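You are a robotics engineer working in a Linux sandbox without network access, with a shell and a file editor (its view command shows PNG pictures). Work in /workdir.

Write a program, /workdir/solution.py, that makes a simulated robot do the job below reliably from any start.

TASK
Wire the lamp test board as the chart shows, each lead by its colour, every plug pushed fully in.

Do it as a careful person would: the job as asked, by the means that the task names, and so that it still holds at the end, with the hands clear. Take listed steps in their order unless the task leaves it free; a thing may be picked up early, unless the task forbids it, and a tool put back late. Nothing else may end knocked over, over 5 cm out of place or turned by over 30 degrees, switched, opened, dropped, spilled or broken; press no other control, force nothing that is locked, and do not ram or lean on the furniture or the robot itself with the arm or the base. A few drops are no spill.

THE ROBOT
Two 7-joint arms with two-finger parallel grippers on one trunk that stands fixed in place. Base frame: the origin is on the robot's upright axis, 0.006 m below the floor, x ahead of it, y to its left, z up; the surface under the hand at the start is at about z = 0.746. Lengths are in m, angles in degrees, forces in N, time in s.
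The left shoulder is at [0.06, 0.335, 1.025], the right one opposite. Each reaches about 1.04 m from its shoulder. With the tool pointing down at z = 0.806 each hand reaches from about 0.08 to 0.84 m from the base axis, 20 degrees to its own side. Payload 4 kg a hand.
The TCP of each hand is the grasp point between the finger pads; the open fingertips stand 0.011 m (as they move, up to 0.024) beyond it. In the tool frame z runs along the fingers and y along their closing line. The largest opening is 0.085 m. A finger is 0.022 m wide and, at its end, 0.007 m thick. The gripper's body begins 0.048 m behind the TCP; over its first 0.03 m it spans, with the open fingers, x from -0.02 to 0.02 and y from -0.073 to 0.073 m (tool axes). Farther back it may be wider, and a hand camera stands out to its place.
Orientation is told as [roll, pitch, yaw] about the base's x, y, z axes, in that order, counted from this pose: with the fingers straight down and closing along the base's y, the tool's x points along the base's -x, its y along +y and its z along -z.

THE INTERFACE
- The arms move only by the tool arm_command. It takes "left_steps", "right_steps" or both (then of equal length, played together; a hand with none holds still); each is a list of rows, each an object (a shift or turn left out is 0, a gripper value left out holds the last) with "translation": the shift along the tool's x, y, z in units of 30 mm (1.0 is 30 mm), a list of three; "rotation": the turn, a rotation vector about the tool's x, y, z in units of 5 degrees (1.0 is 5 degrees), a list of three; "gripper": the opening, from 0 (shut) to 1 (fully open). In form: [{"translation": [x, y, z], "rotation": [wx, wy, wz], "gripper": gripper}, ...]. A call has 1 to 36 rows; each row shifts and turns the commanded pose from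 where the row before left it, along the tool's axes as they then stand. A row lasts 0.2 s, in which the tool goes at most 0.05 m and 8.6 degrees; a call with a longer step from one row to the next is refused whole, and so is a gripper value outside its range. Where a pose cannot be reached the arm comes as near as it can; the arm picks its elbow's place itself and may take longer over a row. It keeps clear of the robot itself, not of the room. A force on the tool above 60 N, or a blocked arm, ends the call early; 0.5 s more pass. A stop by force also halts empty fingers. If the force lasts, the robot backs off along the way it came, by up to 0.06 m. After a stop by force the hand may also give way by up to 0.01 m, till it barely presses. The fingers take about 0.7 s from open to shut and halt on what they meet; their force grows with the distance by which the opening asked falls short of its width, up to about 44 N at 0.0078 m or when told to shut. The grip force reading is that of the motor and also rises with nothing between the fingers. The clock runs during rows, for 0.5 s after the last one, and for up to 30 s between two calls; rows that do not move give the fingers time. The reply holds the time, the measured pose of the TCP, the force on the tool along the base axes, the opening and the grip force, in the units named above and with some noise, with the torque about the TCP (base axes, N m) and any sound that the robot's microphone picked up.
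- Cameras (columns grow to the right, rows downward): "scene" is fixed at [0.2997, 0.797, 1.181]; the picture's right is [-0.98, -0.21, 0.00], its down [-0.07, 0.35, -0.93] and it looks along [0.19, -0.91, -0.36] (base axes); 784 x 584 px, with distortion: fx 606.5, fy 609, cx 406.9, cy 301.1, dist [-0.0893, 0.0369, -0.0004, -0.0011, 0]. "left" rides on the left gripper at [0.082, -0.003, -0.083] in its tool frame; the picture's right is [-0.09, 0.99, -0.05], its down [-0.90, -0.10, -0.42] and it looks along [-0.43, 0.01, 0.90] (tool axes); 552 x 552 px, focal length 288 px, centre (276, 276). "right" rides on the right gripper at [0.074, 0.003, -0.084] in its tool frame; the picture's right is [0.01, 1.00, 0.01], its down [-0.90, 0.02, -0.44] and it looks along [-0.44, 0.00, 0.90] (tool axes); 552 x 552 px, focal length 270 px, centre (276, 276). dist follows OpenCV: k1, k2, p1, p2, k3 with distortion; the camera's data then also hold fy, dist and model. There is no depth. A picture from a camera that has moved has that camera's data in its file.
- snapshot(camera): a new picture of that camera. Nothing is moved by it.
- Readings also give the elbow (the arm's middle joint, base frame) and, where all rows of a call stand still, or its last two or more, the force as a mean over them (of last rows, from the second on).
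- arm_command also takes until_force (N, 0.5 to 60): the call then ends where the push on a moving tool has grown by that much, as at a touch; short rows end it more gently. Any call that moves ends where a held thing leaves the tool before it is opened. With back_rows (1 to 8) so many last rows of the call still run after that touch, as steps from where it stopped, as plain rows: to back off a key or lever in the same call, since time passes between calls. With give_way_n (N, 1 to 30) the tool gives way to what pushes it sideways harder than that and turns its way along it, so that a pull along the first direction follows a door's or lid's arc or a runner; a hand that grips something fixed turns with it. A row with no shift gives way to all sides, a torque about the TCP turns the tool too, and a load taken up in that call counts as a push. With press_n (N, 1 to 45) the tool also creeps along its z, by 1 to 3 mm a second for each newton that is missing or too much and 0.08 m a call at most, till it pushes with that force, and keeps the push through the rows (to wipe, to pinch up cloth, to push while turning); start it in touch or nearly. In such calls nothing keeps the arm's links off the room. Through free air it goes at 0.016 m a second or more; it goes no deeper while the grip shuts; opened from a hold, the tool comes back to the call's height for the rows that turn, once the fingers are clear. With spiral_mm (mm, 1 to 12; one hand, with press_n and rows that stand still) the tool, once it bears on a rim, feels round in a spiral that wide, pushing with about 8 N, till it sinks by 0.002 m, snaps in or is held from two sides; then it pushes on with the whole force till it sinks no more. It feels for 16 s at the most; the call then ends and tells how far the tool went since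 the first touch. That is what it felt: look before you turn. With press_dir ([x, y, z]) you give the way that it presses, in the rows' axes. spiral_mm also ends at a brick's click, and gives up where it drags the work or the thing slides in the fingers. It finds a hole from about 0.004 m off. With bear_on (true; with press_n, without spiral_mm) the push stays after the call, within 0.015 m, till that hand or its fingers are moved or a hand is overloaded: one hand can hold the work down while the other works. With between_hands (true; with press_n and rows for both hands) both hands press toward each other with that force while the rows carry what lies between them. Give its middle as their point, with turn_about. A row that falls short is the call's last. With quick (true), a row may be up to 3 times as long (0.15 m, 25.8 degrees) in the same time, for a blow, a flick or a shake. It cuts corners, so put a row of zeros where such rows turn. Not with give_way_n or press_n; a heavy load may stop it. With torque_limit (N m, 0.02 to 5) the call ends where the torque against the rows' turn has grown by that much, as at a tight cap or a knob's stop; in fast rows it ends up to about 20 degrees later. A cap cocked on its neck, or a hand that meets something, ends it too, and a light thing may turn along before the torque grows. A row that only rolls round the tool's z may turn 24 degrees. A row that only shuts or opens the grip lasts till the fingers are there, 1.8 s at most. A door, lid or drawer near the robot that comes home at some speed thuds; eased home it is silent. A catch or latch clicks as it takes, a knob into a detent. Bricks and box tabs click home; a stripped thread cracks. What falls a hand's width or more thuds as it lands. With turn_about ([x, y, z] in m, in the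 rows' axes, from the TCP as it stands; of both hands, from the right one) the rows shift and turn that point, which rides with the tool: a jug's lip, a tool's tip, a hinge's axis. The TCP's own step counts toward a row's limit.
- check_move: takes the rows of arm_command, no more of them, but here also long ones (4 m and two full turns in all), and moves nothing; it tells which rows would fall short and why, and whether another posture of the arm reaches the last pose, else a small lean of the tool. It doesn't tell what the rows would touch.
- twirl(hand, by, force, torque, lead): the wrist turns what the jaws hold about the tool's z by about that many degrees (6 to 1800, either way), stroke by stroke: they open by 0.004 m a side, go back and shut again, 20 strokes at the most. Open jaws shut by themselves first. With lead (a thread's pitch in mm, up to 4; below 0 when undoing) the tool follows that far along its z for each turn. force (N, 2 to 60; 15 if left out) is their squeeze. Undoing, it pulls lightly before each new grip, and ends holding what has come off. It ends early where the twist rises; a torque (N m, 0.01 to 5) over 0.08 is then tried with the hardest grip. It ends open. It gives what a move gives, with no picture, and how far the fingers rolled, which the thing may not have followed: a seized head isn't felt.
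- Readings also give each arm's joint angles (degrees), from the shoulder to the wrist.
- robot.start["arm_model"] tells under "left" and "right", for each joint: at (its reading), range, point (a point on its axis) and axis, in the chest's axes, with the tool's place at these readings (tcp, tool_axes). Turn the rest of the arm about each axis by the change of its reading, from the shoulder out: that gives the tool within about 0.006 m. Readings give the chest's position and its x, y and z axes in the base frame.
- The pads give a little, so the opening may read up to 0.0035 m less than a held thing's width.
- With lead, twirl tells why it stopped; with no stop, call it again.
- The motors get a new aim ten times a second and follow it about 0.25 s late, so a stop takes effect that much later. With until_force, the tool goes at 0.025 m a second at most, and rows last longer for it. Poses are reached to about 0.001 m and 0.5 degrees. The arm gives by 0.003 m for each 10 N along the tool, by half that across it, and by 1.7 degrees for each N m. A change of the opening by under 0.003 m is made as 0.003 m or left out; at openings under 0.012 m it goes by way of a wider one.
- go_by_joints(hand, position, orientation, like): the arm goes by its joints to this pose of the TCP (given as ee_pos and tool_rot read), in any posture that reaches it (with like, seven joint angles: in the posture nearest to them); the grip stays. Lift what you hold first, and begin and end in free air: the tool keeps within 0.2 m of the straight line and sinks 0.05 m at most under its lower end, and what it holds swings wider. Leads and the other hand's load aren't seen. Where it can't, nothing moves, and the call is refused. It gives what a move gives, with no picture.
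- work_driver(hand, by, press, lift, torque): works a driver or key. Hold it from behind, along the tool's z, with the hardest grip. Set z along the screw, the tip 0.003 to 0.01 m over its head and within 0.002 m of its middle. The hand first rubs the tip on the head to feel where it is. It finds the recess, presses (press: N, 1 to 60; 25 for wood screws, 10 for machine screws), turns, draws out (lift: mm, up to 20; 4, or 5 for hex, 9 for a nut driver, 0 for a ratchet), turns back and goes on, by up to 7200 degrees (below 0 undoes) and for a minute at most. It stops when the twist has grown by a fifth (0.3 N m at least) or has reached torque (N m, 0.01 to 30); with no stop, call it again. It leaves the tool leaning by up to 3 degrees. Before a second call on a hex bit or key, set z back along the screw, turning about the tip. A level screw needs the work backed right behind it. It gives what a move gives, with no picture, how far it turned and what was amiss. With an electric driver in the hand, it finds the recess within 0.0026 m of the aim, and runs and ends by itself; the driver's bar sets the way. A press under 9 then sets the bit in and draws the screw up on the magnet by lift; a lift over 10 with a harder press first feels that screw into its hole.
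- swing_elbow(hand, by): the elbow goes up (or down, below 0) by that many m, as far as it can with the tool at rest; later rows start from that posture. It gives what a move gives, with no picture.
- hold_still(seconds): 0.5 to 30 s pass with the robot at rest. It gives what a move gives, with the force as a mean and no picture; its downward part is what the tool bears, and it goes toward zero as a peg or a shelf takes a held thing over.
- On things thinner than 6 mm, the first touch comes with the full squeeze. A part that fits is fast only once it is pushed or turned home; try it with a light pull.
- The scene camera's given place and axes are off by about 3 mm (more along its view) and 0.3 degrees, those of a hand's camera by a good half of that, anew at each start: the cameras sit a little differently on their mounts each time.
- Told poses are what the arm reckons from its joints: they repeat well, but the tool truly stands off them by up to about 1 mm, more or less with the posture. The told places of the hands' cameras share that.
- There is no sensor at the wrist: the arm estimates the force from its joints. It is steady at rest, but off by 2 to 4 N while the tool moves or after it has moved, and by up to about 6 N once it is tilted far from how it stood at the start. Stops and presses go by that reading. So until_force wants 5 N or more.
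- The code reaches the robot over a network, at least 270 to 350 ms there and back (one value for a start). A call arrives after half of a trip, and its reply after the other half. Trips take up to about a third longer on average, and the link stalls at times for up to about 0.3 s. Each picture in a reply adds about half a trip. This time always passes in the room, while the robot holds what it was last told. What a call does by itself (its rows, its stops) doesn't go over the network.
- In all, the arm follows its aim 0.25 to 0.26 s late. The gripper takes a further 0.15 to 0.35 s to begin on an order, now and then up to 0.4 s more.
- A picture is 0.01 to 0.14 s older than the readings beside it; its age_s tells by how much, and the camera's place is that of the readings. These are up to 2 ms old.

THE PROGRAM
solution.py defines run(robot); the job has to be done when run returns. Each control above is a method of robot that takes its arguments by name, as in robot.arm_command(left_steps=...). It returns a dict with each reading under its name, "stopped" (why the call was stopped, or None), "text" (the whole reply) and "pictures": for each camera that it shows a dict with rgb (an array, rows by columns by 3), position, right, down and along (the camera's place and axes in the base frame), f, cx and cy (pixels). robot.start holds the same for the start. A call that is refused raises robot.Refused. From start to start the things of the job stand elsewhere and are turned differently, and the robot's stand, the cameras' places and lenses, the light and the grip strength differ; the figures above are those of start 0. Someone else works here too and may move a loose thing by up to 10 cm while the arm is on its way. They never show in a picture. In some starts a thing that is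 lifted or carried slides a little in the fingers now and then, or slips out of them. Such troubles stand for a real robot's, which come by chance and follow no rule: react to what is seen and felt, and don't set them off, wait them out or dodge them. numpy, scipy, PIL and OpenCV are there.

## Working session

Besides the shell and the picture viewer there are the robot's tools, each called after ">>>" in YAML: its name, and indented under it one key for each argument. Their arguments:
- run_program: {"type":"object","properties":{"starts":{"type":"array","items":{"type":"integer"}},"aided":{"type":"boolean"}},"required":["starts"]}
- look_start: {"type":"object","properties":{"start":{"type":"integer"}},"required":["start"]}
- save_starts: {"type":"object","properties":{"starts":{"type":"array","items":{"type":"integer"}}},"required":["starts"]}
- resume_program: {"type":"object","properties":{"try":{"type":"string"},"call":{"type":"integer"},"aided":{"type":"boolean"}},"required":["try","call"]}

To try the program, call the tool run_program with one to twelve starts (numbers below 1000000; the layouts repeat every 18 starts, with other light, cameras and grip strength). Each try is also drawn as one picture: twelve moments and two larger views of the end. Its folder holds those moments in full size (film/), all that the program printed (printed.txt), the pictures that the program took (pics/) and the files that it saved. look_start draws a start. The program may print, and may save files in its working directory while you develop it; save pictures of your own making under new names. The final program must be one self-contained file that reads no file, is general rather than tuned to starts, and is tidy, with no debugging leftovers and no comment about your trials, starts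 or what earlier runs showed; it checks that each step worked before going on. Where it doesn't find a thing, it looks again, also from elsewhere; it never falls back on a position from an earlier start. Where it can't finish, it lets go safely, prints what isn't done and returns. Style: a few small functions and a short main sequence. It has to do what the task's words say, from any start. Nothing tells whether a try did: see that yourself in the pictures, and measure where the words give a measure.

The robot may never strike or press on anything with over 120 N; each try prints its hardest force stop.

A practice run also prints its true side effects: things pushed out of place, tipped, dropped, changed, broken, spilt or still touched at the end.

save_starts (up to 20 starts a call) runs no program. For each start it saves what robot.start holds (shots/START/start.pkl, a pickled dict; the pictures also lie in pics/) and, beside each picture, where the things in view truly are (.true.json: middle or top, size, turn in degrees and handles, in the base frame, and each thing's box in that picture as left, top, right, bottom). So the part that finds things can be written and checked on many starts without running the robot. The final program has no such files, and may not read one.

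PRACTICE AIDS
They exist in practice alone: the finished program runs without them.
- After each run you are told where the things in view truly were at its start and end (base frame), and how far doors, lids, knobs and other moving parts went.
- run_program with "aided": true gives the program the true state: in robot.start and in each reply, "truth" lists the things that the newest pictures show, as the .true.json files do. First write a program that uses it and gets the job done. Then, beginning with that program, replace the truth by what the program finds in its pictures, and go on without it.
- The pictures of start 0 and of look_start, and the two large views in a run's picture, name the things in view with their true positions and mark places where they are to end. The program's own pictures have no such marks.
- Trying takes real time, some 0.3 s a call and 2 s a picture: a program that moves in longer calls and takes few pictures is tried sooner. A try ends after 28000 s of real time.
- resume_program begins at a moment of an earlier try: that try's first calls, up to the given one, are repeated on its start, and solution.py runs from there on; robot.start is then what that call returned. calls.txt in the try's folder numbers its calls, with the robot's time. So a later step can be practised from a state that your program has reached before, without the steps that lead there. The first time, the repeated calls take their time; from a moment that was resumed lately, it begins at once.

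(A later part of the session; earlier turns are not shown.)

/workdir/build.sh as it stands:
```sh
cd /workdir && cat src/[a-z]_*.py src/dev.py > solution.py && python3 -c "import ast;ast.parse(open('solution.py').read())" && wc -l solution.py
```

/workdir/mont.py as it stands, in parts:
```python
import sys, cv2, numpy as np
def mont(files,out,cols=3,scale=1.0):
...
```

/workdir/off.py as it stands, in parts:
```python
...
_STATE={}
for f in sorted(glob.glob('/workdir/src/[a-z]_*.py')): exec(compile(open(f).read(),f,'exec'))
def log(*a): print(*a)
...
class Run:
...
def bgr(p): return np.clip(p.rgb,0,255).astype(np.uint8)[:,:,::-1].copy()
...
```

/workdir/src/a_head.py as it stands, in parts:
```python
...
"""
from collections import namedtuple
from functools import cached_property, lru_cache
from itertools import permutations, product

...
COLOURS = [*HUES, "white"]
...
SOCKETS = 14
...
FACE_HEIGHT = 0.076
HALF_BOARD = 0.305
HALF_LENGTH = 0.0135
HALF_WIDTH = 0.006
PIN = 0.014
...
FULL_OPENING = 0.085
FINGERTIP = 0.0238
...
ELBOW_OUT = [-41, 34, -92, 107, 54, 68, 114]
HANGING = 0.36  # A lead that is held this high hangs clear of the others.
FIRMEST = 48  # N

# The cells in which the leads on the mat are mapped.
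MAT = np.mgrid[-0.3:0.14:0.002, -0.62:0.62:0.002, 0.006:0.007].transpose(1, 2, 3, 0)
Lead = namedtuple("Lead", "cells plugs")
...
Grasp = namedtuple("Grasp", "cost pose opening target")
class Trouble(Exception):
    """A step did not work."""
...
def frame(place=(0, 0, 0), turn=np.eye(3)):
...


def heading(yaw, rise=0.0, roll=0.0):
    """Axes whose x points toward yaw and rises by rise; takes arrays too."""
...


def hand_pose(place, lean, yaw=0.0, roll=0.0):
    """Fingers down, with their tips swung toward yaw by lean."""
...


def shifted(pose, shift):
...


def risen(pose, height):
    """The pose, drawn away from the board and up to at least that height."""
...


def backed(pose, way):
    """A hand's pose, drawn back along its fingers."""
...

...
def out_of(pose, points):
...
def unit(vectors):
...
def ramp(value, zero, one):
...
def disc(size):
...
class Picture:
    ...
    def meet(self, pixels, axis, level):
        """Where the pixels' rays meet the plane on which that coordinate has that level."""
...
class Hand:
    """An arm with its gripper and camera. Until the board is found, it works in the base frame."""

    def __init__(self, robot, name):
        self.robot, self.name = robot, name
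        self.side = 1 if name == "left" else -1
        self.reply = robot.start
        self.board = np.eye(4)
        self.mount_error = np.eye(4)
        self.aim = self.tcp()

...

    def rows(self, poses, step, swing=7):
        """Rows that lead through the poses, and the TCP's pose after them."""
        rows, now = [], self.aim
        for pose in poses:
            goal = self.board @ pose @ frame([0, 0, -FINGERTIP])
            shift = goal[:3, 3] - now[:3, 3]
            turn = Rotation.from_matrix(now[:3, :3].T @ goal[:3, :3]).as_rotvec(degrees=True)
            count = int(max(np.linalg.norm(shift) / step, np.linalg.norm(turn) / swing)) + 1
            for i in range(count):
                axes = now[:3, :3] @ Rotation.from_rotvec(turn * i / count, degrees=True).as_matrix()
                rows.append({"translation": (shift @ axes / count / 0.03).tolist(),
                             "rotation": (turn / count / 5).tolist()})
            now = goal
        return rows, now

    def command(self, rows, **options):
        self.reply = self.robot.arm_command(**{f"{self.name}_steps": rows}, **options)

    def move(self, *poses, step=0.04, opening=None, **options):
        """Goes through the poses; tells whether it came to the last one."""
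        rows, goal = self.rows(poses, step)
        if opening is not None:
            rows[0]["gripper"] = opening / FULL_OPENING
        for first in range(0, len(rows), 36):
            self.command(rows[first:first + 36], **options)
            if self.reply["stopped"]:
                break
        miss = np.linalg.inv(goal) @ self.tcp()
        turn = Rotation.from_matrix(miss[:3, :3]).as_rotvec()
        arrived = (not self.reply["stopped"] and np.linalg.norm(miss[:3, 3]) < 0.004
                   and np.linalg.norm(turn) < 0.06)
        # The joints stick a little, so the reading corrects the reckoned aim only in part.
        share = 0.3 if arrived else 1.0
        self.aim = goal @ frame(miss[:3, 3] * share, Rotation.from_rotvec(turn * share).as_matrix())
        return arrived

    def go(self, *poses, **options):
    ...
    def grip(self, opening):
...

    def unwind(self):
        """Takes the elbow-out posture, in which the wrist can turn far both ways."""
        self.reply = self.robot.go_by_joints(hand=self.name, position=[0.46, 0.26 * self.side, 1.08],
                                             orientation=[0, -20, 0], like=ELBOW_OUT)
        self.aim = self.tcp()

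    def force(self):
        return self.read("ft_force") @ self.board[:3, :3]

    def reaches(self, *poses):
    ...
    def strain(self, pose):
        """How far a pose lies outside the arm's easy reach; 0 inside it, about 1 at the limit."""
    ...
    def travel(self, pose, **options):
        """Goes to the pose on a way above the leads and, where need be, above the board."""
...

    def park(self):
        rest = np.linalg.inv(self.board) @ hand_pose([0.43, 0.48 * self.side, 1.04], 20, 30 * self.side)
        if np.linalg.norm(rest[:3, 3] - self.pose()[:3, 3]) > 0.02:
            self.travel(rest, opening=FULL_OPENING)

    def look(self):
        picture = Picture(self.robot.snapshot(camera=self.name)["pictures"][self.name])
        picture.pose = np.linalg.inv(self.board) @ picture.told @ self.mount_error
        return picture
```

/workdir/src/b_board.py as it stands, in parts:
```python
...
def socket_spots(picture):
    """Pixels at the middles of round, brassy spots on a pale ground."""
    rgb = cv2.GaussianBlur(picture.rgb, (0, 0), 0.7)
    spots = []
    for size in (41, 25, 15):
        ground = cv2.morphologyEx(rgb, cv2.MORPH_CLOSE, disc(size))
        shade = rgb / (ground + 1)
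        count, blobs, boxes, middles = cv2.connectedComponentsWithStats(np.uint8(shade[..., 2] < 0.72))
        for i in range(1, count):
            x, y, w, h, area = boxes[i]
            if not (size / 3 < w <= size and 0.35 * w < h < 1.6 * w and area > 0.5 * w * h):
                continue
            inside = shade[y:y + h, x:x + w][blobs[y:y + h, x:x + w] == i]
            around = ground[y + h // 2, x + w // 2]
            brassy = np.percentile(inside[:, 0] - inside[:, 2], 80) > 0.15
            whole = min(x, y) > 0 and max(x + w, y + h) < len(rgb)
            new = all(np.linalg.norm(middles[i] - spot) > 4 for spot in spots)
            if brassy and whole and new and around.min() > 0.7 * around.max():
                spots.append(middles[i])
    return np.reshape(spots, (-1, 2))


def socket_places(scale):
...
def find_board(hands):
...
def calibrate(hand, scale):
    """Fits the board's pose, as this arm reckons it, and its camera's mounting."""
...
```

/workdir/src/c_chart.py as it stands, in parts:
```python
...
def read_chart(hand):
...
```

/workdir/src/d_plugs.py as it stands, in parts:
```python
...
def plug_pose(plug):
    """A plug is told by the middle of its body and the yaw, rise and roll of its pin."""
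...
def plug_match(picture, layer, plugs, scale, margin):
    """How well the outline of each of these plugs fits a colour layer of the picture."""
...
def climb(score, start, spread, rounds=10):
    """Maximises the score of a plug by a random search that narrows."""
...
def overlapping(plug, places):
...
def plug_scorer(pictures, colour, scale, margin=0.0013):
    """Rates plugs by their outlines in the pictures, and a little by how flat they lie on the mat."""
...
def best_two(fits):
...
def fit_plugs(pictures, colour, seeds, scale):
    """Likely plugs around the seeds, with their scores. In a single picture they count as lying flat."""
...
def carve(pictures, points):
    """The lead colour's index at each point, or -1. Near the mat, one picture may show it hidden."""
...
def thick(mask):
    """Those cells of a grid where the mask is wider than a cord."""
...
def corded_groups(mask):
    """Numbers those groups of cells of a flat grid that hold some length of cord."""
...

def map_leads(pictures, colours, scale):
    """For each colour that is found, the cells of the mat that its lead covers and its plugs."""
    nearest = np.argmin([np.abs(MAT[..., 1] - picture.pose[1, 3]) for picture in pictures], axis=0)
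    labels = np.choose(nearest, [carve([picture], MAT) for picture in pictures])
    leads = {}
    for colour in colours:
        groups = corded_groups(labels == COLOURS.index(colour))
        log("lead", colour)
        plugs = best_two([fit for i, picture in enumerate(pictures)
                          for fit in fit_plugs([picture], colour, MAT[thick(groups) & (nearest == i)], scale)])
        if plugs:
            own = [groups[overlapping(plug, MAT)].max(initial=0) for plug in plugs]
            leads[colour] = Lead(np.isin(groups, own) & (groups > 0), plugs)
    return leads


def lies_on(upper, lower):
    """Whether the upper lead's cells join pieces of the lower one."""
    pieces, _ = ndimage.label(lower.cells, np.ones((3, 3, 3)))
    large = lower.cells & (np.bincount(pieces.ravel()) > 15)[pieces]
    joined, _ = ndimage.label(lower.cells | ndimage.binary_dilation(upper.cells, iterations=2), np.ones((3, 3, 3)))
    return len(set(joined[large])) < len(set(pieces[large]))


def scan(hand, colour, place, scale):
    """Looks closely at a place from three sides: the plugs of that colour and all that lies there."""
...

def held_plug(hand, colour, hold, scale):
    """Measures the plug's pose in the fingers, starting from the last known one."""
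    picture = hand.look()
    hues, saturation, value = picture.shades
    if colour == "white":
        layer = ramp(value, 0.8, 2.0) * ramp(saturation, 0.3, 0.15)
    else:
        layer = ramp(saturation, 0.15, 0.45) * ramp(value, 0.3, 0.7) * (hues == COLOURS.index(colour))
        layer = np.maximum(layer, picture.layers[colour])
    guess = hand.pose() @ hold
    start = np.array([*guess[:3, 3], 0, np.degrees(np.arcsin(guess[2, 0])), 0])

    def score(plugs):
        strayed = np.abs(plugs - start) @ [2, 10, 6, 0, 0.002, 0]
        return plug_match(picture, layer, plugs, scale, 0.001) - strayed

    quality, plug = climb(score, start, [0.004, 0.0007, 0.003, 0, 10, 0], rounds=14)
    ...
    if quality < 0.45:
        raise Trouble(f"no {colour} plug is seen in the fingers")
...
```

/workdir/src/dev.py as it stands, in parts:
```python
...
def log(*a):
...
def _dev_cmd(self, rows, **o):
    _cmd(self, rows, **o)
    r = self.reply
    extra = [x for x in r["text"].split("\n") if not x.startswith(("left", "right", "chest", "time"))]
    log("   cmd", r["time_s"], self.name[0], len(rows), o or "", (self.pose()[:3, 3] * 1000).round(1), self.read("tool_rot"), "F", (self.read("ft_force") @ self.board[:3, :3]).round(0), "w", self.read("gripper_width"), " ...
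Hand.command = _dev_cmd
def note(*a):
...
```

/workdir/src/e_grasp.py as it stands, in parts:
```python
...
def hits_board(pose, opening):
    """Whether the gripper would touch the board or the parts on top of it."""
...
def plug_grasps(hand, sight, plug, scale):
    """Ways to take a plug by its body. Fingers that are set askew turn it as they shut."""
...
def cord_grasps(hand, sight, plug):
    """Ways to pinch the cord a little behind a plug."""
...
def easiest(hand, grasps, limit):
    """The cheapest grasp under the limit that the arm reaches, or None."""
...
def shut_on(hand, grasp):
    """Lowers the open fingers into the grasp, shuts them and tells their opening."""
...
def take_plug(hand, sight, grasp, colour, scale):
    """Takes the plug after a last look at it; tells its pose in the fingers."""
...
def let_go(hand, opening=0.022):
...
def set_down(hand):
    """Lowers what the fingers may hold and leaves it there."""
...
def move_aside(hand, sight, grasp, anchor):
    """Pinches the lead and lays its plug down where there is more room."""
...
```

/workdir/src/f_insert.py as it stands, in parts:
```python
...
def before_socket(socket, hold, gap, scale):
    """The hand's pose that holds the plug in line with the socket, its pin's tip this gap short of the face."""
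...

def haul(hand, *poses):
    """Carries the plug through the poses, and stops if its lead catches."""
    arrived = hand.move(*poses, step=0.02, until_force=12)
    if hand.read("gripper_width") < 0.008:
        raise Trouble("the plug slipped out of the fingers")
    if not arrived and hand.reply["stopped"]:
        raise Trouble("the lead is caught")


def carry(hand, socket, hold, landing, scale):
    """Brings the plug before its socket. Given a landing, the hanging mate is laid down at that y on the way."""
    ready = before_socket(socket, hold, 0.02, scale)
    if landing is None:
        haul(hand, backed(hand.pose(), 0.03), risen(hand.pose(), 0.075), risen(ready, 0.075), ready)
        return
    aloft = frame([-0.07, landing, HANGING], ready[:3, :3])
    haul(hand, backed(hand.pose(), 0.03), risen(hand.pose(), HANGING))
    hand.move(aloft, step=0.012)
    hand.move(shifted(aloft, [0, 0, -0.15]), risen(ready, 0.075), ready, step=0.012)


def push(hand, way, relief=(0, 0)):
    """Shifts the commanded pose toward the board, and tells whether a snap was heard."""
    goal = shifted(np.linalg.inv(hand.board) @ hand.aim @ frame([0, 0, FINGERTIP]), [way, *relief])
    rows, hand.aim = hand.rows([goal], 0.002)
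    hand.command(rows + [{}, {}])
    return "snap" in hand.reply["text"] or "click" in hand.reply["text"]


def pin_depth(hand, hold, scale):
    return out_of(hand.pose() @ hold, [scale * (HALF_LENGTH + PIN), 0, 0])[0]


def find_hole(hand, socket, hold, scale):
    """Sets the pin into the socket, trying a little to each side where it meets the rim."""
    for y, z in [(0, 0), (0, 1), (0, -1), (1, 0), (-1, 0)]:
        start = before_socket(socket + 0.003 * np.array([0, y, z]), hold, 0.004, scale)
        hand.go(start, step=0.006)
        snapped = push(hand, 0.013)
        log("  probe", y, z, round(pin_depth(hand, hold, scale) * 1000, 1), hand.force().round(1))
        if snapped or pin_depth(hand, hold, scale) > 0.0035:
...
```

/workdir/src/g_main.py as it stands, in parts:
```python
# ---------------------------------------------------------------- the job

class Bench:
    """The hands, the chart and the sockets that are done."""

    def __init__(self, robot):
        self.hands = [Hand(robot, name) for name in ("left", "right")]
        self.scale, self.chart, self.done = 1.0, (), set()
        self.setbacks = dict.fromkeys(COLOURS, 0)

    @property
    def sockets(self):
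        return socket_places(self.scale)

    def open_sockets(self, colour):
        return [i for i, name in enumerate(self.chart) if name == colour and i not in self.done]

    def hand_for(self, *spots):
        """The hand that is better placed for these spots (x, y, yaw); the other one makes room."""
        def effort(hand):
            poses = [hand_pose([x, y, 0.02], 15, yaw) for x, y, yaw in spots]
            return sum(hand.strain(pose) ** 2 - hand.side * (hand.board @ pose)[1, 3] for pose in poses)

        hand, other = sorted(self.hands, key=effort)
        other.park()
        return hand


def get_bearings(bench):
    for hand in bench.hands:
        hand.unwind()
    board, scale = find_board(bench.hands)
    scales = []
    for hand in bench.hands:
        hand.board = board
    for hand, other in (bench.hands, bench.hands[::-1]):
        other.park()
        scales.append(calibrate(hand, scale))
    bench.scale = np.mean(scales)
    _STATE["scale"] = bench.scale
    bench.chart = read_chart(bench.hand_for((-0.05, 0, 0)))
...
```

View /workdir/v/a.png

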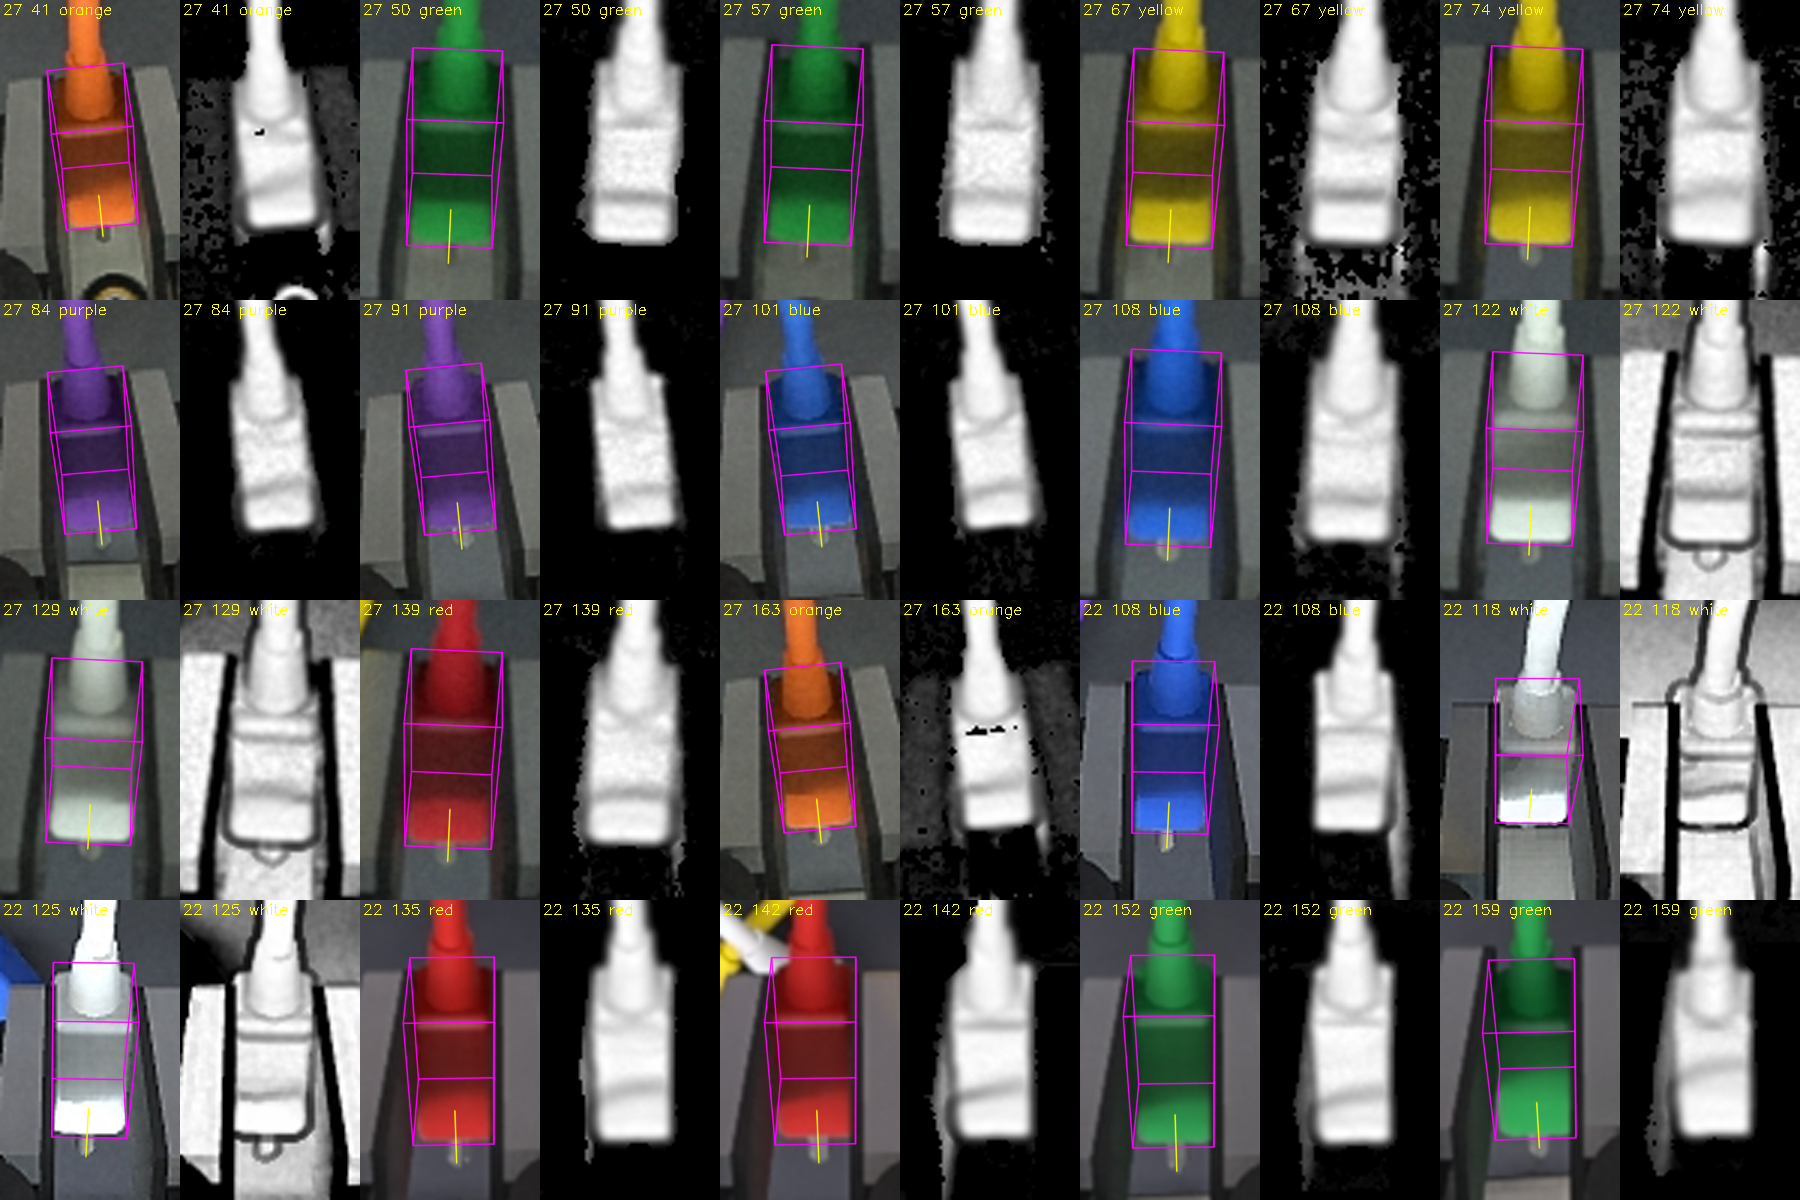

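```bash
cd /workdir && cp -r src src_009 && python3 - <<'E'
import re
def sub(path, old, new):
    s=open(path).read(); assert s.count(old)==1,(path,old[:50],s.count(old)); open(path,'w').write(s.replace(old,new))
def between(path, a, b, new):
    s=open(path).read(); i=s.index(a); j=s.index(b,i) if b else len(s); open(path,'w').write(s[:i]+new+s[j:])
A='src/a_head.py'
sub(A,"from collections import namedtuple\n","from collections import namedtuple\nfrom contextlib import contextmanager\n")
sub(A,"FIRMEST = 48  # N\n","FIRMEST = 50  # N\nMOST_GIVE = 0.036  # An arm that is kept much farther from its aim counts as blocked.\n")
between(A,'''    def __init__(self, robot, name):''','''    def rows(self''','''    def __init__(self, robot, name, readings):
        self.robot, self.name, self.readings = robot, name, readings
        self.side = 1 if name == "left" else -1
        self.board = np.eye(4)
        self.mount_error = np.eye(4)
        self.aim = self.tcp()

    def read(self, what):
        return np.array(self.readings[f"{self.name}_{what}"])

    def tcp(self):
        roll, pitch, yaw = self.read("tool_rot")
        return hand_pose(self.read("ee_pos"), -pitch, yaw, roll)

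    def pose(self, aimed=False):
        return np.linalg.inv(self.board) @ (self.aim if aimed else self.tcp()) @ frame([0, 0, FINGERTIP])

''')
sub(A,'''        self.reply = self.robot.arm_command(**{f"{self.name}_steps": rows}, **options)''','''        self.readings.update(self.robot.arm_command(**{f"{self.name}_steps": rows}, **options))''')
s=open(A).read().replace('self.reply["stopped"]','self.readings["stopped"]'); open(A,'w').write(s)
between(A,'''    def unwind(self):''','''    def force(self)''','')
between(A,'''    def park(self):''','''    def look(self)''','''    def park(self):
        """Goes aside into the elbow-out posture, in which the wrist can turn far."""
        place = [0.46, 0.5 * self.side, 1.05]
        if np.linalg.norm(self.read("ee_pos") - place) < 0.02:
            return
        if self.pose()[2, 3] < 0.17:
            self.move(risen(self.pose(), 0.22))
        self.readings.update(self.robot.go_by_joints(hand=self.name, position=place, like=ELBOW_OUT,
                                                     orientation=[0, -15, 20 * self.side]))
        self.aim = self.tcp()

''')
B='src/b_board.py'
open(B,'a').write('''def board_shift(pictures, sockets, reach):
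    """The shift of the board, within that reach, that brings these empty sockets onto the spots seen."""
    points = np.vstack([picture.meet(socket_spots(picture), 2, sockets[0, 2]) for picture in pictures])
    starts, ends = np.nonzero(np.linalg.norm(sockets[:, None] - points, axis=2) < reach)
    if not len(starts):
        return np.eye(4)
    spots, guesses = cKDTree(points), []
    for yaw in np.arange(-180 * reach, 180 * reach, 0.5):
        moved = (sockets - sockets[starts, None]) @ heading(yaw).T + points[ends, None]
        merits = ramp(spots.query(moved)[0], 0.007, 0.002).sum(1) - 8 * np.linalg.norm(moved - sockets, axis=2).mean(1)
        guesses.append((merits.max(), moved[merits.argmax()]))
    gaps, nearest = spots.query(max(guesses, key=lambda guess: guess[0])[1])
    was, seen = sockets[gaps < 0.005], points[nearest[gaps < 0.005]]

    def shift(change):
        return frame([*change[:2], 0], heading(change[2]))

    change = least_squares(lambda c: np.r_[(out_of(shift(c), was) - seen).ravel(), c * [0.1, 0.1, 0.0005]], [0, 0, 0]).x
    log("  board", len(was), "of", len(sockets), len(points), (change * [1e3, 1e3, 1]).round(1), "max", (np.abs(out_of(shift(change), was) - was).max() * 1e3).round(1))
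    return shift(change) if np.abs(out_of(shift(change), was) - was).max() > 0.003 else np.eye(4)


''')
D='src/d_plugs.py'
between(D,'def map_leads(','def lies_on(','''def map_leads(pictures, colours, scale):
    """For each colour that is found, the cells of the mat that its lead covers and its plugs; and all covered cells."""
    nearest = np.argmin([np.abs(MAT[..., 1] - picture.pose[1, 3]) for picture in pictures], axis=0)
    labels = np.choose(nearest, [carve([picture], MAT) for picture in pictures])
    leads = {}
    for colour in colours:
        groups = corded_groups(labels == COLOURS.index(colour))
        log("lead", colour)
        plugs = best_two([fit for i, picture in enumerate(pictures)
                          for fit in fit_plugs([picture], colour, MAT[thick(groups) & (nearest == i)], scale)])
        if plugs:
            own = [groups[overlapping(plug, MAT)].max(initial=0) for plug in plugs]
            leads[colour] = Lead(np.isin(groups, own) & (groups > 0), plugs)
    return leads, labels >= 0


''')
between(D,'def held_plug(',None,'''def held_plug(picture, colour, guess, scale):
    """Measures the pose of the plug in the fingers, starting from a guess."""
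    hues, saturation, value = picture.shades
    if colour == "white":
        strength = np.maximum(0.6 * value - 0.3, 0) * ramp(saturation, 0.3, 0.15)
    else:
        strength = saturation * value * (hues == COLOURS.index(colour))
    layer = strength / np.maximum(cv2.dilate(strength, disc(7)), 0.4)
    start = np.array([*guess[:3, 3], 0, np.degrees(np.arcsin(guess[2, 0])), 0])
    ray = unit(start[:3] - picture.pose[:3, 3])

    def score(plugs):
        strayed = np.abs(plugs - start) @ [2, 10, 4, 0, 0.003, 0] + 20 * np.abs((plugs - start)[:, :3] @ ray)
        return plug_match(picture, layer, plugs, scale, 0.001) - strayed

    quality, plug = climb(score, start, [0.004, 0.0007, 0.003, 0, 10, 0], rounds=14)
    log("  held", round(quality, 2), (plug * [1e3, 1e3, 1e3, 1, 1, 1]).round(1), "d", ((plug - start) * [1e3, 1e3, 1e3, 1, 1, 1]).round(1)); note("held", picture.index, colour, start, plug)
    if quality < 0.35:
        raise Trouble(f"no {colour} plug is seen in the fingers")
    return plug_pose(plug)


def plug_gap(picture, colour, socket, scale):
    """How far a plug of that colour, seen from above, stands out of the socket; None if there is none."""
    home = np.array([*(socket - [HALF_LENGTH * scale, 0, 0]), 0, 0, 0])
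    quality, plug = climb(plug_scorer([picture], colour, scale), home, [0.005, 0.002, 0, 2, 0, 10])
    log("  gap", colour, round(quality, 2), ((plug - home) * [1e3, 1e3, 1e3, 1, 1, 1]).round(1)); note("gap", picture.index, colour, plug)
    return home[0] - plug[0] if quality > 0.45 and overlapping(home, plug[:3]) else None


''')
F='src/f_insert.py'
between(F,'def haul(',None,'''def haul(hand, *poses):
    """Carries the plug through the poses, and stops if its lead catches."""
    hand.move(*poses, step=0.02, until_force=12)
    if hand.read("gripper_width") < 0.008:
        raise Trouble("the plug slipped out of the fingers")
    if hand.readings["stopped"]:
        raise Trouble("the lead is caught")


def lay_mate(hand, axes, landing):
    """Lifts the whole lead clear of the others and lays its hanging plug down at that y."""
    haul(hand, risen(hand.pose(), HANGING))
    hand.go(frame([-0.02, landing, HANGING], axes), step=0.012)
    hand.go(frame([-0.03, landing, HANGING - 0.05], axes), frame([-0.09, landing, HANGING - 0.16], axes), step=0.01)


def bear_down(holder, idle, pull):
    """Rows that bring the holding hand nearer to its firmest press and to that pull, as far as its pads grip."""
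    felt, here = holder.force() - idle, holder.pose()[:3, 3]
    change = 0.00045 * (felt - [np.clip(pull, 0, 0.7 * abs(felt[2])), 0, 38])
    aimed = holder.pose(aimed=True)
    give = aimed[:3, 3] - here + unit(change) * min(np.linalg.norm(change), 0.012)
    give[2] = max(give[2], -np.sqrt(max(MOST_GIVE ** 2 - give[:2] @ give[:2], 0)))
    return nudge(holder, here + give - aimed[:3, 3])


def nudge(hand, shift):
    """Rows that shift the hand's aim a little and let it settle."""
    rows, hand.aim = hand.rows([shifted(hand.pose(aimed=True), shift * share) for share in (0.5, 1)], 1.0)
    return rows + [{}]


@contextmanager
def board_held(holder, socket):
    """Presses the shut fingers on the front edge of the board's top; yields their force reading in free air."""
    for aside, yaw, roll in [(0.055, 25, 45), (0.06, 25, 57), (0.06, 8, 50), (0.08, 40, 57), (0.1, 30, 66)]:
        touch = hand_pose([0.005, socket[1] + aside * holder.side, FACE_HEIGHT + 0.011], 0,
                          yaw * holder.side, -roll * holder.side)
        above = shifted(backed(touch, 0.08), [0, 0, 0.055])
        if holder.reaches(above, touch):
            break
        log("  holder variant fails", aside, yaw, roll)
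    else:
        raise Trouble("the other hand can't reach the board")
    holder.go(above, opening=0)
    try:
        holder.go(touch, step=0.015)
        idle = holder.force()
        for _ in range(3):
            holder.command(bear_down(holder, idle, 5))
        yield idle
    finally:
        holder.move(holder.pose(), shifted(holder.pose(), [0, 0, 0.02]), above, step=0.02)


def find_hole(hand):
    """Feels for the socket with the pin; tells whether the plug has snapped in already."""
    hand.command([{}] * 3, press_n=12, press_dir=hand.pose()[0, :3].tolist(), spiral_mm=8)
    hand.aim = hand.tcp()
    if "sank" not in (hand.readings["stopped"] or "") and not snapped(hand):
        raise Trouble("the pin did not find its socket")
    return snapped(hand)


def snapped(hand):
    return any(line.startswith("heard") and "snap" in line for line in hand.readings["text"].splitlines())


def press_home(hand, holder, idle):
    """Pushes harder step by step till the plug snaps in; gives up if the board or the holding hand slides."""
    start, rest, slack = hand.pose()[0, 3], holder.pose()[0, 3], hand.force()
    for _ in range(20):
        force = hand.force() - slack
        log("   press", force.round(), "holder", (holder.force() - idle).round(), "adv", round((hand.pose()[0, 3] - start) * 1e3, 1), "holder at", (holder.pose()[:3, 3] * 1e3).round(1), "give", ((holder.pose(True) - holder.pose())[:3, 3] * 1e3).round(), "M", hand.read("moment"))
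        sliding = hand.pose()[0, 3] - start > 0.009 or abs(holder.pose()[0, 3] - rest) > 0.004
        if snapped(hand) or sliding or -force[0] > FIRMEST:
            break
        way = 0.003 * ((holder.force() - idle)[2] > 14)
        rows = nudge(hand, np.array([way, *np.clip(0.0002 * force[1:], -0.001, 0.001)]))
        hand.command(rows, **{f"{holder.name}_steps": bear_down(holder, idle, 5 - force[0])})
        if hand.readings["stopped"]:
            hand.aim, holder.aim = hand.tcp(), holder.tcp()
    home = snapped(hand)
    log("  HOME" if home else "  NOT HOME")
    hand.move(hand.pose(), step=0.008)
    return home


def plug_in(hand, holder, socket, feel):
    """Pushes the held plug home while the other hand holds the board, and lets go of it."""
    for attempt in range(3):
        with board_held(holder, socket) as idle:
            if feel and not attempt and find_hole(hand) or press_home(hand, holder, idle):
                break
    let_go(hand)


''')
G='src/g_main.py'
open(G,'w').write('''# ---------------------------------------------------------------- the job

class Bench:
    """The hands, the chart and the sockets that are done."""

    def __init__(self, robot):
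        readings = dict(robot.start)
        self.hands = [Hand(robot, name, readings) for name in ("left", "right")]
        self.scale, self.chart, self.done = 1.0, (), set()
        self.setbacks = dict.fromkeys(COLOURS, 0)

    @property
    def sockets(self):
        return socket_places(self.scale)

    def open_sockets(self, *colours):
        return [i for i, name in enumerate(self.chart) if name in colours and i not in self.done]

    def other(self, hand):
        return self.hands[hand is self.hands[0]]

    def hand_for(self, *spots, socket=None):
        """The hand that is better placed for these spots (x, y, yaw); the other one makes room.

        Given a socket, the other hand must find the board under it on its own side.
        """
        def effort(hand):
            poses = [hand_pose([x, y, 0.02], 15, yaw) for x, y, yaw in spots]
            if socket is not None:
                poses.append(hand_pose(socket, 15))
            unheld = socket is not None and socket[1] * hand.side > HALF_BOARD - 0.1
            return unheld, sum(hand.strain(pose) ** 2 - hand.side * (hand.board @ pose)[1, 3] for pose in poses)

        hand = min(self.hands, key=effort)
        self.other(hand).park()
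        return hand

    def look_down(self, x, y, z):
        hand = self.hand_for((x, y, 0))
        hand.travel(hand_pose([x, y, z], 0), opening=FULL_OPENING)
        return hand.look()

    def follow_board(self, pictures, reach):
        """Moves the board's frame to where the pictures show the board; tells by how much."""
        empty = self.sockets[self.open_sockets(*COLOURS)]
        shift = board_shift(pictures, empty, reach)
        for hand in self.hands:
            hand.board = hand.board @ shift
        for picture in pictures:
            picture.pose = np.linalg.inv(shift) @ picture.pose
        return np.abs(out_of(shift, empty) - empty).max()


def get_bearings(bench):
    for hand in bench.hands:
        hand.park()
    board, scale = find_board(bench.hands)
    scales = []
    for hand in bench.hands:
        hand.board = board
    for hand in bench.hands:
        bench.other(hand).park()
        scales.append(calibrate(hand, scale))
    bench.scale = np.mean(scales)
    _STATE["scale"] = bench.scale
    bench.chart = read_chart(bench.hand_for((-0.05, 0, 0)))


def survey(bench, colours):
    """Finds the board anew and maps these leads from above, and from other places if one is missing."""
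    leads = {}
    for x, stops in [(-0.11, (0.39, 0.13, -0.13, -0.39)), (-0.03, (-0.48, -0.24, 0, 0.24, 0.48))]:
        pictures = [bench.look_down(x, y, 0.24) for y in stops]
        bench.follow_board(pictures, 0.15)
        note("survey", pictures[0].index, len(pictures))
        found, covered = map_leads(pictures, colours, bench.scale)
        leads.update(found)
        if len(leads) == len(colours):
            break
    return leads, covered


def next_colour(bench, leads):
    """The lead that drags the fewest others along and whose loop will cover the fewest loose plugs."""
    def cost(colour):
        left, right = bench.sockets[bench.open_sockets(colour), 1]
        others = [lead for name, lead in leads.items() if name != colour]
        covered = sum(ramp(abs(y - (left + right) / 2) - (left - right) / 2, 0.03, 0.01) * ramp(x, -0.22, -0.05)
                      for lead in others for x, y, *_ in lead.plugs)
        return covered + 2 * sum(lies_on(lead, leads[colour]) for lead in others) + bench.setbacks[colour] // 2 * 3

    return min(leads, key=cost)


def first_socket(bench, colour, clutter):
    """The socket for a lead's first plug, and the y of a free spot near it for the second one."""
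    row = bench.sockets[:, 1]
    taken = MAT[clutter & (np.abs(MAT[..., 0] + 0.12) < 0.04), 1]

    def cost(first, second, y):
        return ramp(np.abs(taken - y), 0.04, 0.015).sum() / 100 + 10 * abs(y - row[second]) + 5 * abs(y - row[first])

    ways = [(first, second, row[first] + aside) for first, second in permutations(bench.open_sockets(colour))
            for aside in (-0.08, -0.06, -0.04, 0.04, 0.06, 0.08)]
    first, _, landing = min(ways, key=lambda way: cost(*way))
    return first, landing


def fetch_plug(bench, colour, near, socket):
    """Takes a loose plug of the colour near these places, first making room for it if need be."""
    for _ in range(4):
        middle = np.mean(near, axis=0) if np.ptp(near, axis=0)[:2].max() < 0.12 else near[0]
        hand = bench.hand_for((*middle[:2], np.clip(middle[3], -70, 70)), socket=socket)
        sight = scan(hand, colour, middle, bench.scale)
        note("scan", sight.pictures[0].index, colour, middle, sight.plugs)
        near = sight.plugs
        grasp = easiest(hand, [grasp for plug in near for grasp in plug_grasps(hand, sight, plug, bench.scale)], 3.5)
        if grasp:
            return hand, take_plug(hand, sight, grasp, colour, bench.scale)
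        pinch = easiest(hand, [grasp for plug in near for grasp in cord_grasps(hand, sight, plug)], 20)
        if not pinch:
            break
        mates = [plug for plug in near if plug is not pinch.target]
        mates += [bench.sockets[i] for i in bench.done if bench.chart[i] == colour]
        move_aside(hand, sight, pinch, mates[-1] if mates else None)
    raise Trouble(f"no {colour} plug could be taken")


def seat_plug(bench, index, near, landing=None):
    """Puts a loose plug into that socket. Given a landing, its mate is laid down at that y on the way."""
    colour, socket = bench.chart[index], bench.sockets[index]
    hand, hold = fetch_plug(bench, colour, near, socket)
    log("TAKEN", colour, hand.name, "socket", index, "landing", landing)
    lookout = shifted(before_socket(socket, hold, 0.02, bench.scale), [0, -0.02 * hand.side, 0.06])
    haul(hand, backed(hand.pose(), 0.03), risen(hand.pose(), 0.075))
    if landing is None:
        haul(hand, lookout)
    else:
        lay_mate(hand, lookout[:3, :3], landing)
        hand.go(lookout, step=0.012)
    picture = hand.look()
    hold = np.linalg.inv(hand.pose()) @ held_plug(picture, colour, hand.pose() @ hold, bench.scale)
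    if hits_board(before_socket(socket, hold, 0.004 - PIN, bench.scale), 2 * HALF_WIDTH):
        raise Trouble(f"the {colour} plug has slid too far in the fingers")
    if bench.follow_board([picture], 0.1) > 0.015:
        raise Trouble("the board has moved")
    haul(hand, *(before_socket(socket, hold, gap, bench.scale) for gap in (0.015, 0.005)))
    plug_in(hand, bench.other(hand), socket, feel=True)
    bench.done.add(index)
    note("seated", picture.index, colour, index)


def find_mate(bench, colour):
    """The loose plug of a lead whose other plug is in."""
    y = next(bench.sockets[i, 1] for i in bench.done if bench.chart[i] == colour)
    for x, aside in [(-0.06, 0), (-0.09, 0.1), (-0.09, -0.1)]:
        pictures = [bench.look_down(x, y + aside, 0.2)]
        bench.follow_board(pictures, 0.03)
        lead = map_leads(pictures, [colour], bench.scale)[0].get(colour)
        plugs = [plug for plug in lead.plugs if np.hypot(plug[0], plug[1] - y) > 0.025] if lead else []
        if plugs:
            return plugs[:1]
    return [np.array([-0.08, y, 0, 0, 0, 0])]


def wire_next(bench):
    """Finishes a lead that is begun, or else wires the loose one that is best placed."""
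    begun = [name for name in COLOURS if len(bench.open_sockets(name)) == 1]
    loose = [name for name in COLOURS if len(bench.open_sockets(name)) == 2]
    colour = min(begun, key=bench.setbacks.get, default=None)
    if loose and (not colour or bench.setbacks[colour] > 3):
        leads, covered = survey(bench, loose)
        if not leads:
            raise Trouble("no loose lead is seen")
        colour = next_colour(bench, leads)
        log("LEAD", colour)
        bench.setbacks[colour] += 1
        index, landing = first_socket(bench, colour, covered & ~leads[colour].cells)
        seat_plug(bench, index, leads[colour].plugs, landing)
    else:
        bench.setbacks[colour] += 1
    seat_plug(bench, bench.open_sockets(colour)[0], find_mate(bench, colour))


def inspect(bench):
    """Looks at the plugs from above and strikes off the missing ones; tells the gaps of those that stand out."""
    gaps = {}
    for group in np.array_split(range(SOCKETS), 4):
        picture = bench.look_down(0.05, bench.sockets[group, 1].mean(), 0.19)
        gaps.update({i: plug_gap(picture, bench.chart[i], bench.sockets[i], bench.scale) for i in group})
    bench.done = {i for i, gap in gaps.items() if gap is not None}
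    return {i: gaps[i] for i in bench.done if gaps[i] > 0.0035}


def press_again(bench, index, gap):
    socket = bench.sockets[index]
    hand = bench.hand_for(socket=socket)
    grasp = Grasp(0, hand_pose(socket - [gap + HALF_LENGTH + 0.004, 0, 0.003], 16), 0.026, None)
    hand.travel(backed(grasp.pose, 0.055), opening=grasp.opening)
    if shut_on(hand, grasp) < 0.009:
        raise Trouble("the fingers missed the plug")
    plug_in(hand, bench.other(hand), socket, feel=False)


def wire_board(bench, mishaps):
    for _ in range(24):
        try:
            if len(bench.done) < SOCKETS:
                wire_next(bench)
                continue
            proud = inspect(bench)
            if not proud and len(bench.done) == SOCKETS:
                return True
            for index, gap in proud.items():
                press_again(bench, index, gap)
        except mishaps as trouble:
            log("TROUBLE", trouble); print(trouble)
            for hand in bench.hands:
                set_down(hand)
    return False


def run(robot):
    bench = Bench(robot)
    get_bearings(bench)
    print(wire_board(bench, (Trouble, robot.Refused)))
    for hand in bench.hands:
        hand.park()
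    print("done", len(bench.done))
''')
s=open('src/dev.py').read().replace('r = self.reply','r = self.readings').replace('''len(rows), o or ""''','''len(rows), {k: v for k, v in o.items() if not isinstance(v, list)} or ""''')
s+='''_park = Hand.park
def _dev_park(self):
    t = self.readings["time_s"]; _park(self)
    if self.readings["time_s"] != t: log("   park", self.readings["time_s"], self.name[0], self.read("joint angles").round().astype(int), self.read("elbow"), self.readings["stopped"] or "")
Hand.park = _dev_park
_follow = Bench.follow_board
def _dev_follow(self, pictures, reach):
    r = _follow(self, pictures, reach)
    for p in pictures: _PICS[p.index]["pose"] = p.pose
    return r
Bench.follow_board = _dev_follow
'''
open('src/dev.py','w').write(s)
E
grep -n "reply" src/[a-z]_*.py; sh build.sh
cat > h3.py <<'E'
from off import *
import time
for d in ('009_start27','009_start22'):
    r=Run(d); S=socket_places(r.scale)
    t=time.time(); board_shift([r[i] for i in range(15,19)],S,0.15); print(time.time()-t)
    for i in range(15,31): print(i,(r.meta[i]['tip'][:3,3]*1000).round(),end=''); board_shift([r[i]],S,0.1)
    print()
E
python3 h3.py
```

```text
1216 solution.py
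  board 14 of 14 39 [ 0.1  0.2 -0.1] max 0.4
0.6970260143280029
15 [-110.  389.  241.]  board 4 of 14 10 [ 1.5 -1.5 -0. ] max 1.6
16 [-110.  131.  241.]  board 11 of 14 12 [0.7 0.2 0. ] max 0.8
17 [-110. -131.  240.]  board 10 of 14 12 [-0.2  0.1  0. ] max 0.3
18 [-109. -389.  240.]  board 4 of 14 5 [-0.5  0.9 -0. ] max 0.9
19 [-164. -268.  100.]  board 6 of 14 8 [ 0.5  0.7 -0. ] max 0.7
20 [ -85. -193.  190.]  board 8 of 14 11 [-0.4  0.3  0. ] max 0.4
21 [-164. -118.  100.]  board 6 of 14 8 [ 0.6  0.6 -0. ] max 0.6
22 [-117. -163.   57.]  board 3 of 14 3 [ 1.7  0.  -0.1] max 1.5
23 [ -51. -219.   34.]  board 3 of 14 3 [1.3 0.8 0. ] max 1.4
24 [-110.  389.  240.]  board 4 of 14 9 [ 1.2 -1.4 -0. ] max 1.4
25 [-110.  131.  240.]  board 11 of 14 15 [0.8 0.1 0. ] max 0.9
26 [-111. -131.  238.]  board 12 of 14 14 [-0.   0.4  0.1] max 0.4
27 [-109. -389.  239.]  board 3 of 14 4 [ 0.1  1.6 -0. ] max 1.6
28 [-163. -331.   99.]  board 4 of 14 5 [ 1.   1.3 -0.1] max 1.3
29 [ -84. -255.  189.]  board 7 of 14 10 [-0.   0.6  0.1] max 0.6
30 [-163. -182.  100.]  board 4 of 14 4 [ 2.3  1.6 -0.1] max 2.2

  board 14 of 14 40 [-0.1  0.  -0. ] max 0.2
0.7082898616790771
15 [-111.  391.  241.]  board 4 of 14 9 [0.1 0.4 0. ] max 0.4
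16 [-109.  131.  240.]  board 11 of 14 12 [ 0.1 -0.1  0.1] max 0.2
17 [-109. -130.  240.]  board 11 of 14 12 [-0.3  0.7 -0. ] max 0.7
18 [-110. -390.  240.]  board 5 of 14 7 [-0.6  0.3 -0.1] max 0.9
19 [-214. -268.  100.]  board 8 of 14 9 [-1.   0.1 -0.1] max 1.4
20 [-134. -193.  190.]  board 7 of 14 8 [-0.1  0.1 -0. ] max 0.2
21 [-214. -118.  100.]  board 6 of 14 6 [-1.   0.1  0. ] max 1.0
22 [-160. -228.   57.]  board 4 of 14 7 [-1.3 -0.1 -0. ] max 1.4
23 [ -52. -266.   34.]  board 1 of 14 1 [-0.8 -0.4 -0.1] max 1.0
24 [-111.  390.  240.]  board 4 of 14 8 [0.2 0.2 0. ] max 0.2
25 [-111.  130.  241.]  board 11 of 14 12 [0.3 0.3 0. ] max 0.3
26 [-110. -131.  241.]  board 11 of 14 13 [ 0.2  0.3 -0. ] max 0.3
27 [-109. -390.  240.]  board 5 of 14 7 [-0.6 -0.1  0. ] max 0.6
28 [ -30. -480.  239.]29 [ -30. -241.  239.]  board 1 of 14 3 [-83.6  22.   -3.6] max 87.5
30 [-30.  -1. 239.]  board 5 of 14 7 [0.1 0.3 0. ] max 0.3
```

```bash
cd /workdir && cat > h3.py <<'E'
from off import *
ims=[]
for d,hi in (('009_start27',58),('009_start22',52)):
    r=Run(d); S=socket_places(r.scale)
    for i in range(15,hi):
        p=r[i]; sp=socket_spots(p); pts=p.meet(sp,2,S[0,2]); im=cv2.copyMakeBorder(bgr(p),30,30,30,30,0)
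        for s,q in zip(sp,pts):
            g=np.linalg.norm(S-q,axis=1).min()
            if 0.006<g<0.15 or (g<0.006 and i in(16,22) and d[-1]=='7'):
                x,y=s.astype(int); cr=cv2.resize(im[y+5:y+55,x+5:x+55],None,fx=2,fy=2)
                cv2.putText(cr,f'{q[0]*1e3:.0f},{q[1]*1e3:.0f}',(2,12),0,0.4,(0,255,255)); ims.append(cr)
print(len(ims)); mont(ims[:128],'v/a.png',16,1)
E
python3 h3.py
```

```text
104
```

View /workdir/v/a.png

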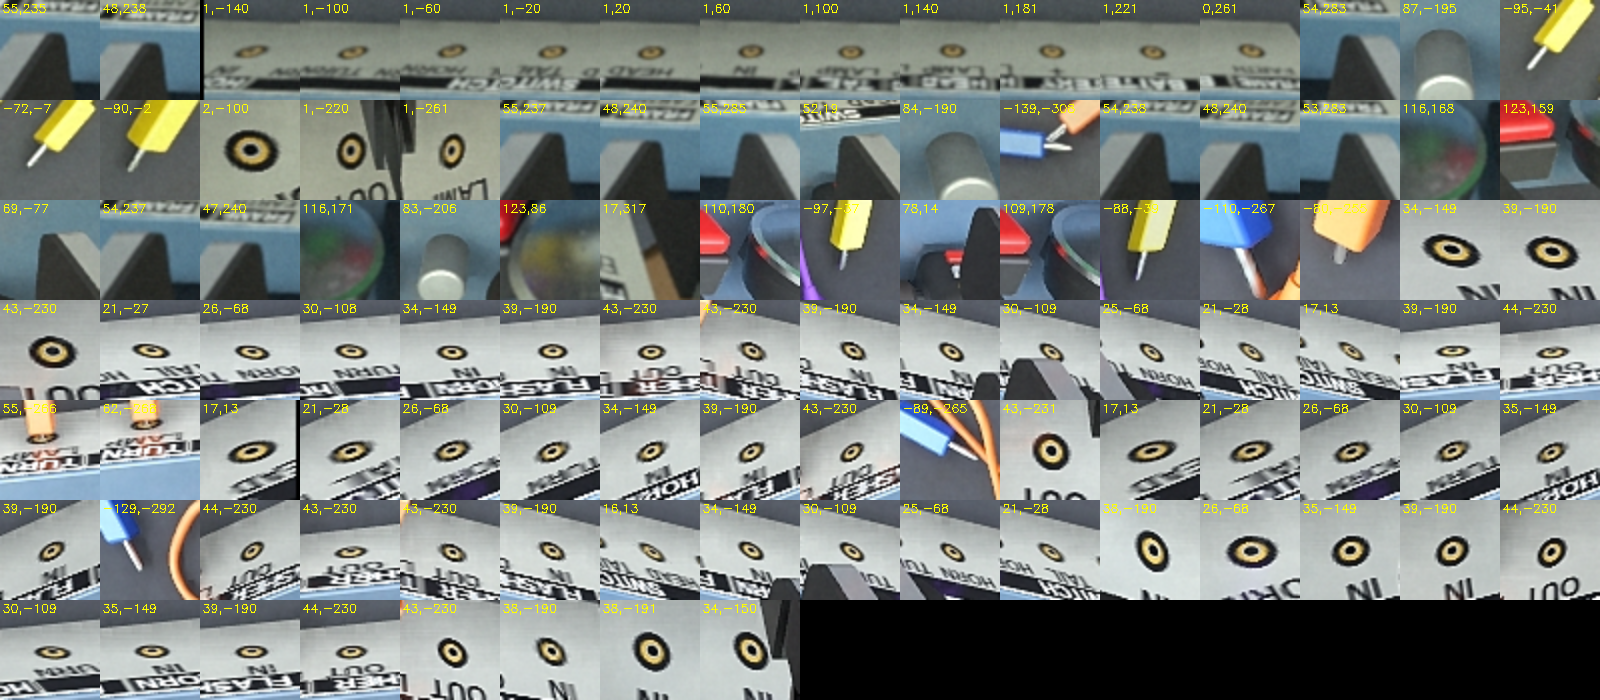

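```bash
cd /workdir && cat > ed.py <<'E'
def sub(path, old, new):
    s=open(path).read(); assert s.count(old)==1,(path,old[:50],s.count(old)); open(path,'w').write(s.replace(old,new))
def between(path, a, b, new):
    s=open(path).read(); i=s.index(a); j=s.index(b,i) if b else len(s); open(path,'w').write(s[:i]+new+s[j:])
A,B,C,D,E,F,G=['/workdir/src/'+n+'.py' for n in 'a_head b_board c_chart d_plugs e_grasp f_insert g_main'.split()]
E
cat > h4.py <<'E'
from off import *
for d,hi in (('009_start27',58),('009_start22',32),('008_start19',19),('008_start23',19),('008_start32',19),('008_start35',19)):
    r=Run(d); S=socket_places(r.scale); good=bad=0
    for i in range(15,hi):
        p=r[i]; sp=socket_spots(p); pts=p.meet(sp,2,S[0,2])
        for s,q in zip(sp,pts):
            g=np.linalg.norm(S-q,axis=1).min(); good+=g<0.006; bad+=0.006<g<0.15
    print(d,good,bad,[len(socket_spots(r[i])) for i in range(14)])
E
python3 h4.py; python3 - <<'E'
from ed import *
between(B,"            inside = shade[y:y + h","    return np.reshape(spots",'''            inside = shade[y:y + h, x:x + w][blobs[y:y + h, x:x + w] == i]
            beside = rgb[y + h // 2].take([x - 3, x + w + 2], axis=0, mode="clip")
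            brassy = np.percentile(inside[:, 0] - inside[:, 2], 80) > 0.15
            pale = beside.min() > 0.66 * max(beside.max(), ground[y + h // 2, x + w // 2].max())
            whole = min(x, y) > 0 and max(x + w, y + h) < len(rgb)
            if brassy and pale and whole and all(np.linalg.norm(middles[i] - spot) > 4 for spot in spots):
                spots.append(middles[i])
''')
sub(B,"""    was, seen = sockets[gaps < 0.005], points[nearest[gaps < 0.005]]
""","""    was, seen = sockets[gaps < 0.005], points[nearest[gaps < 0.005]]
    if len(was) < min(3, len(sockets)) and np.abs(seen - was).max() > 0.012:
        return np.eye(4)
""")
E
python3 h4.py
```

```text
009_start27 234 25 [14, 12, 12, 10, 10, 7, 10, 9, 11, 7, 9, 8, 8, 9]
009_start22 94 5 [8, 18, 9, 9, 9, 7, 10, 7, 13, 9, 11, 11, 9, 9]
008_start19 28 10 [10, 18, 12, 6, 12, 8, 9, 8, 9, 6, 12, 13, 10, 11]
008_start23 29 1 [12, 16, 11, 8, 12, 9, 10, 10, 11, 8, 12, 12, 14, 11]
008_start32 17 8 [16, 7, 13, 12, 13, 11, 10, 9, 15, 13, 0, 10, 13, 10]
008_start35 25 3 [16, 11, 12, 8, 12, 10, 10, 7, 15, 11, 0, 11, 7, 15]
009_start27 225 2 [11, 10, 11, 10, 10, 7, 9, 8, 9, 7, 9, 7, 7, 7]
009_start22 94 0 [8, 15, 8, 8, 9, 7, 9, 7, 11, 8, 11, 10, 9, 7]
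008_start19 28 6 [7, 14, 9, 6, 10, 8, 8, 8, 9, 5, 12, 9, 10, 9]
008_start23 29 1 [9, 15, 11, 7, 12, 9, 10, 9, 11, 7, 12, 10, 13, 9]
008_start32 17 8 [15, 7, 13, 12, 13, 10, 10, 8, 15, 11, 0, 9, 9, 10]
008_start35 25 3 [14, 8, 12, 8, 11, 10, 9, 7, 15, 9, 0, 10, 6, 11]
```

```bash
cd /workdir && cat > m3.py <<'E'
def run(robot):
    bench = Bench(robot)
    get_bearings(bench)
    global next_colour
    next_colour = lambda b, l: "orange"
    try:
        wire_next(bench)
    except Trouble as t:
        log("TROUBLE", t); print(t)
        for hand in bench.hands: set_down(hand)
    print(bench.done)
    picture = bench.look_down(0.05, bench.sockets[12, 1], 0.19)
    print([plug_gap(picture, "orange", bench.sockets[i], bench.scale) for i in (12, 13)])
    bench.follow_board([bench.look_down(-0.06, -0.15, 0.2)], 0.05)
E
sh build.sh; cat m3.py >> solution.py
```

```text
1218 solution.py
```

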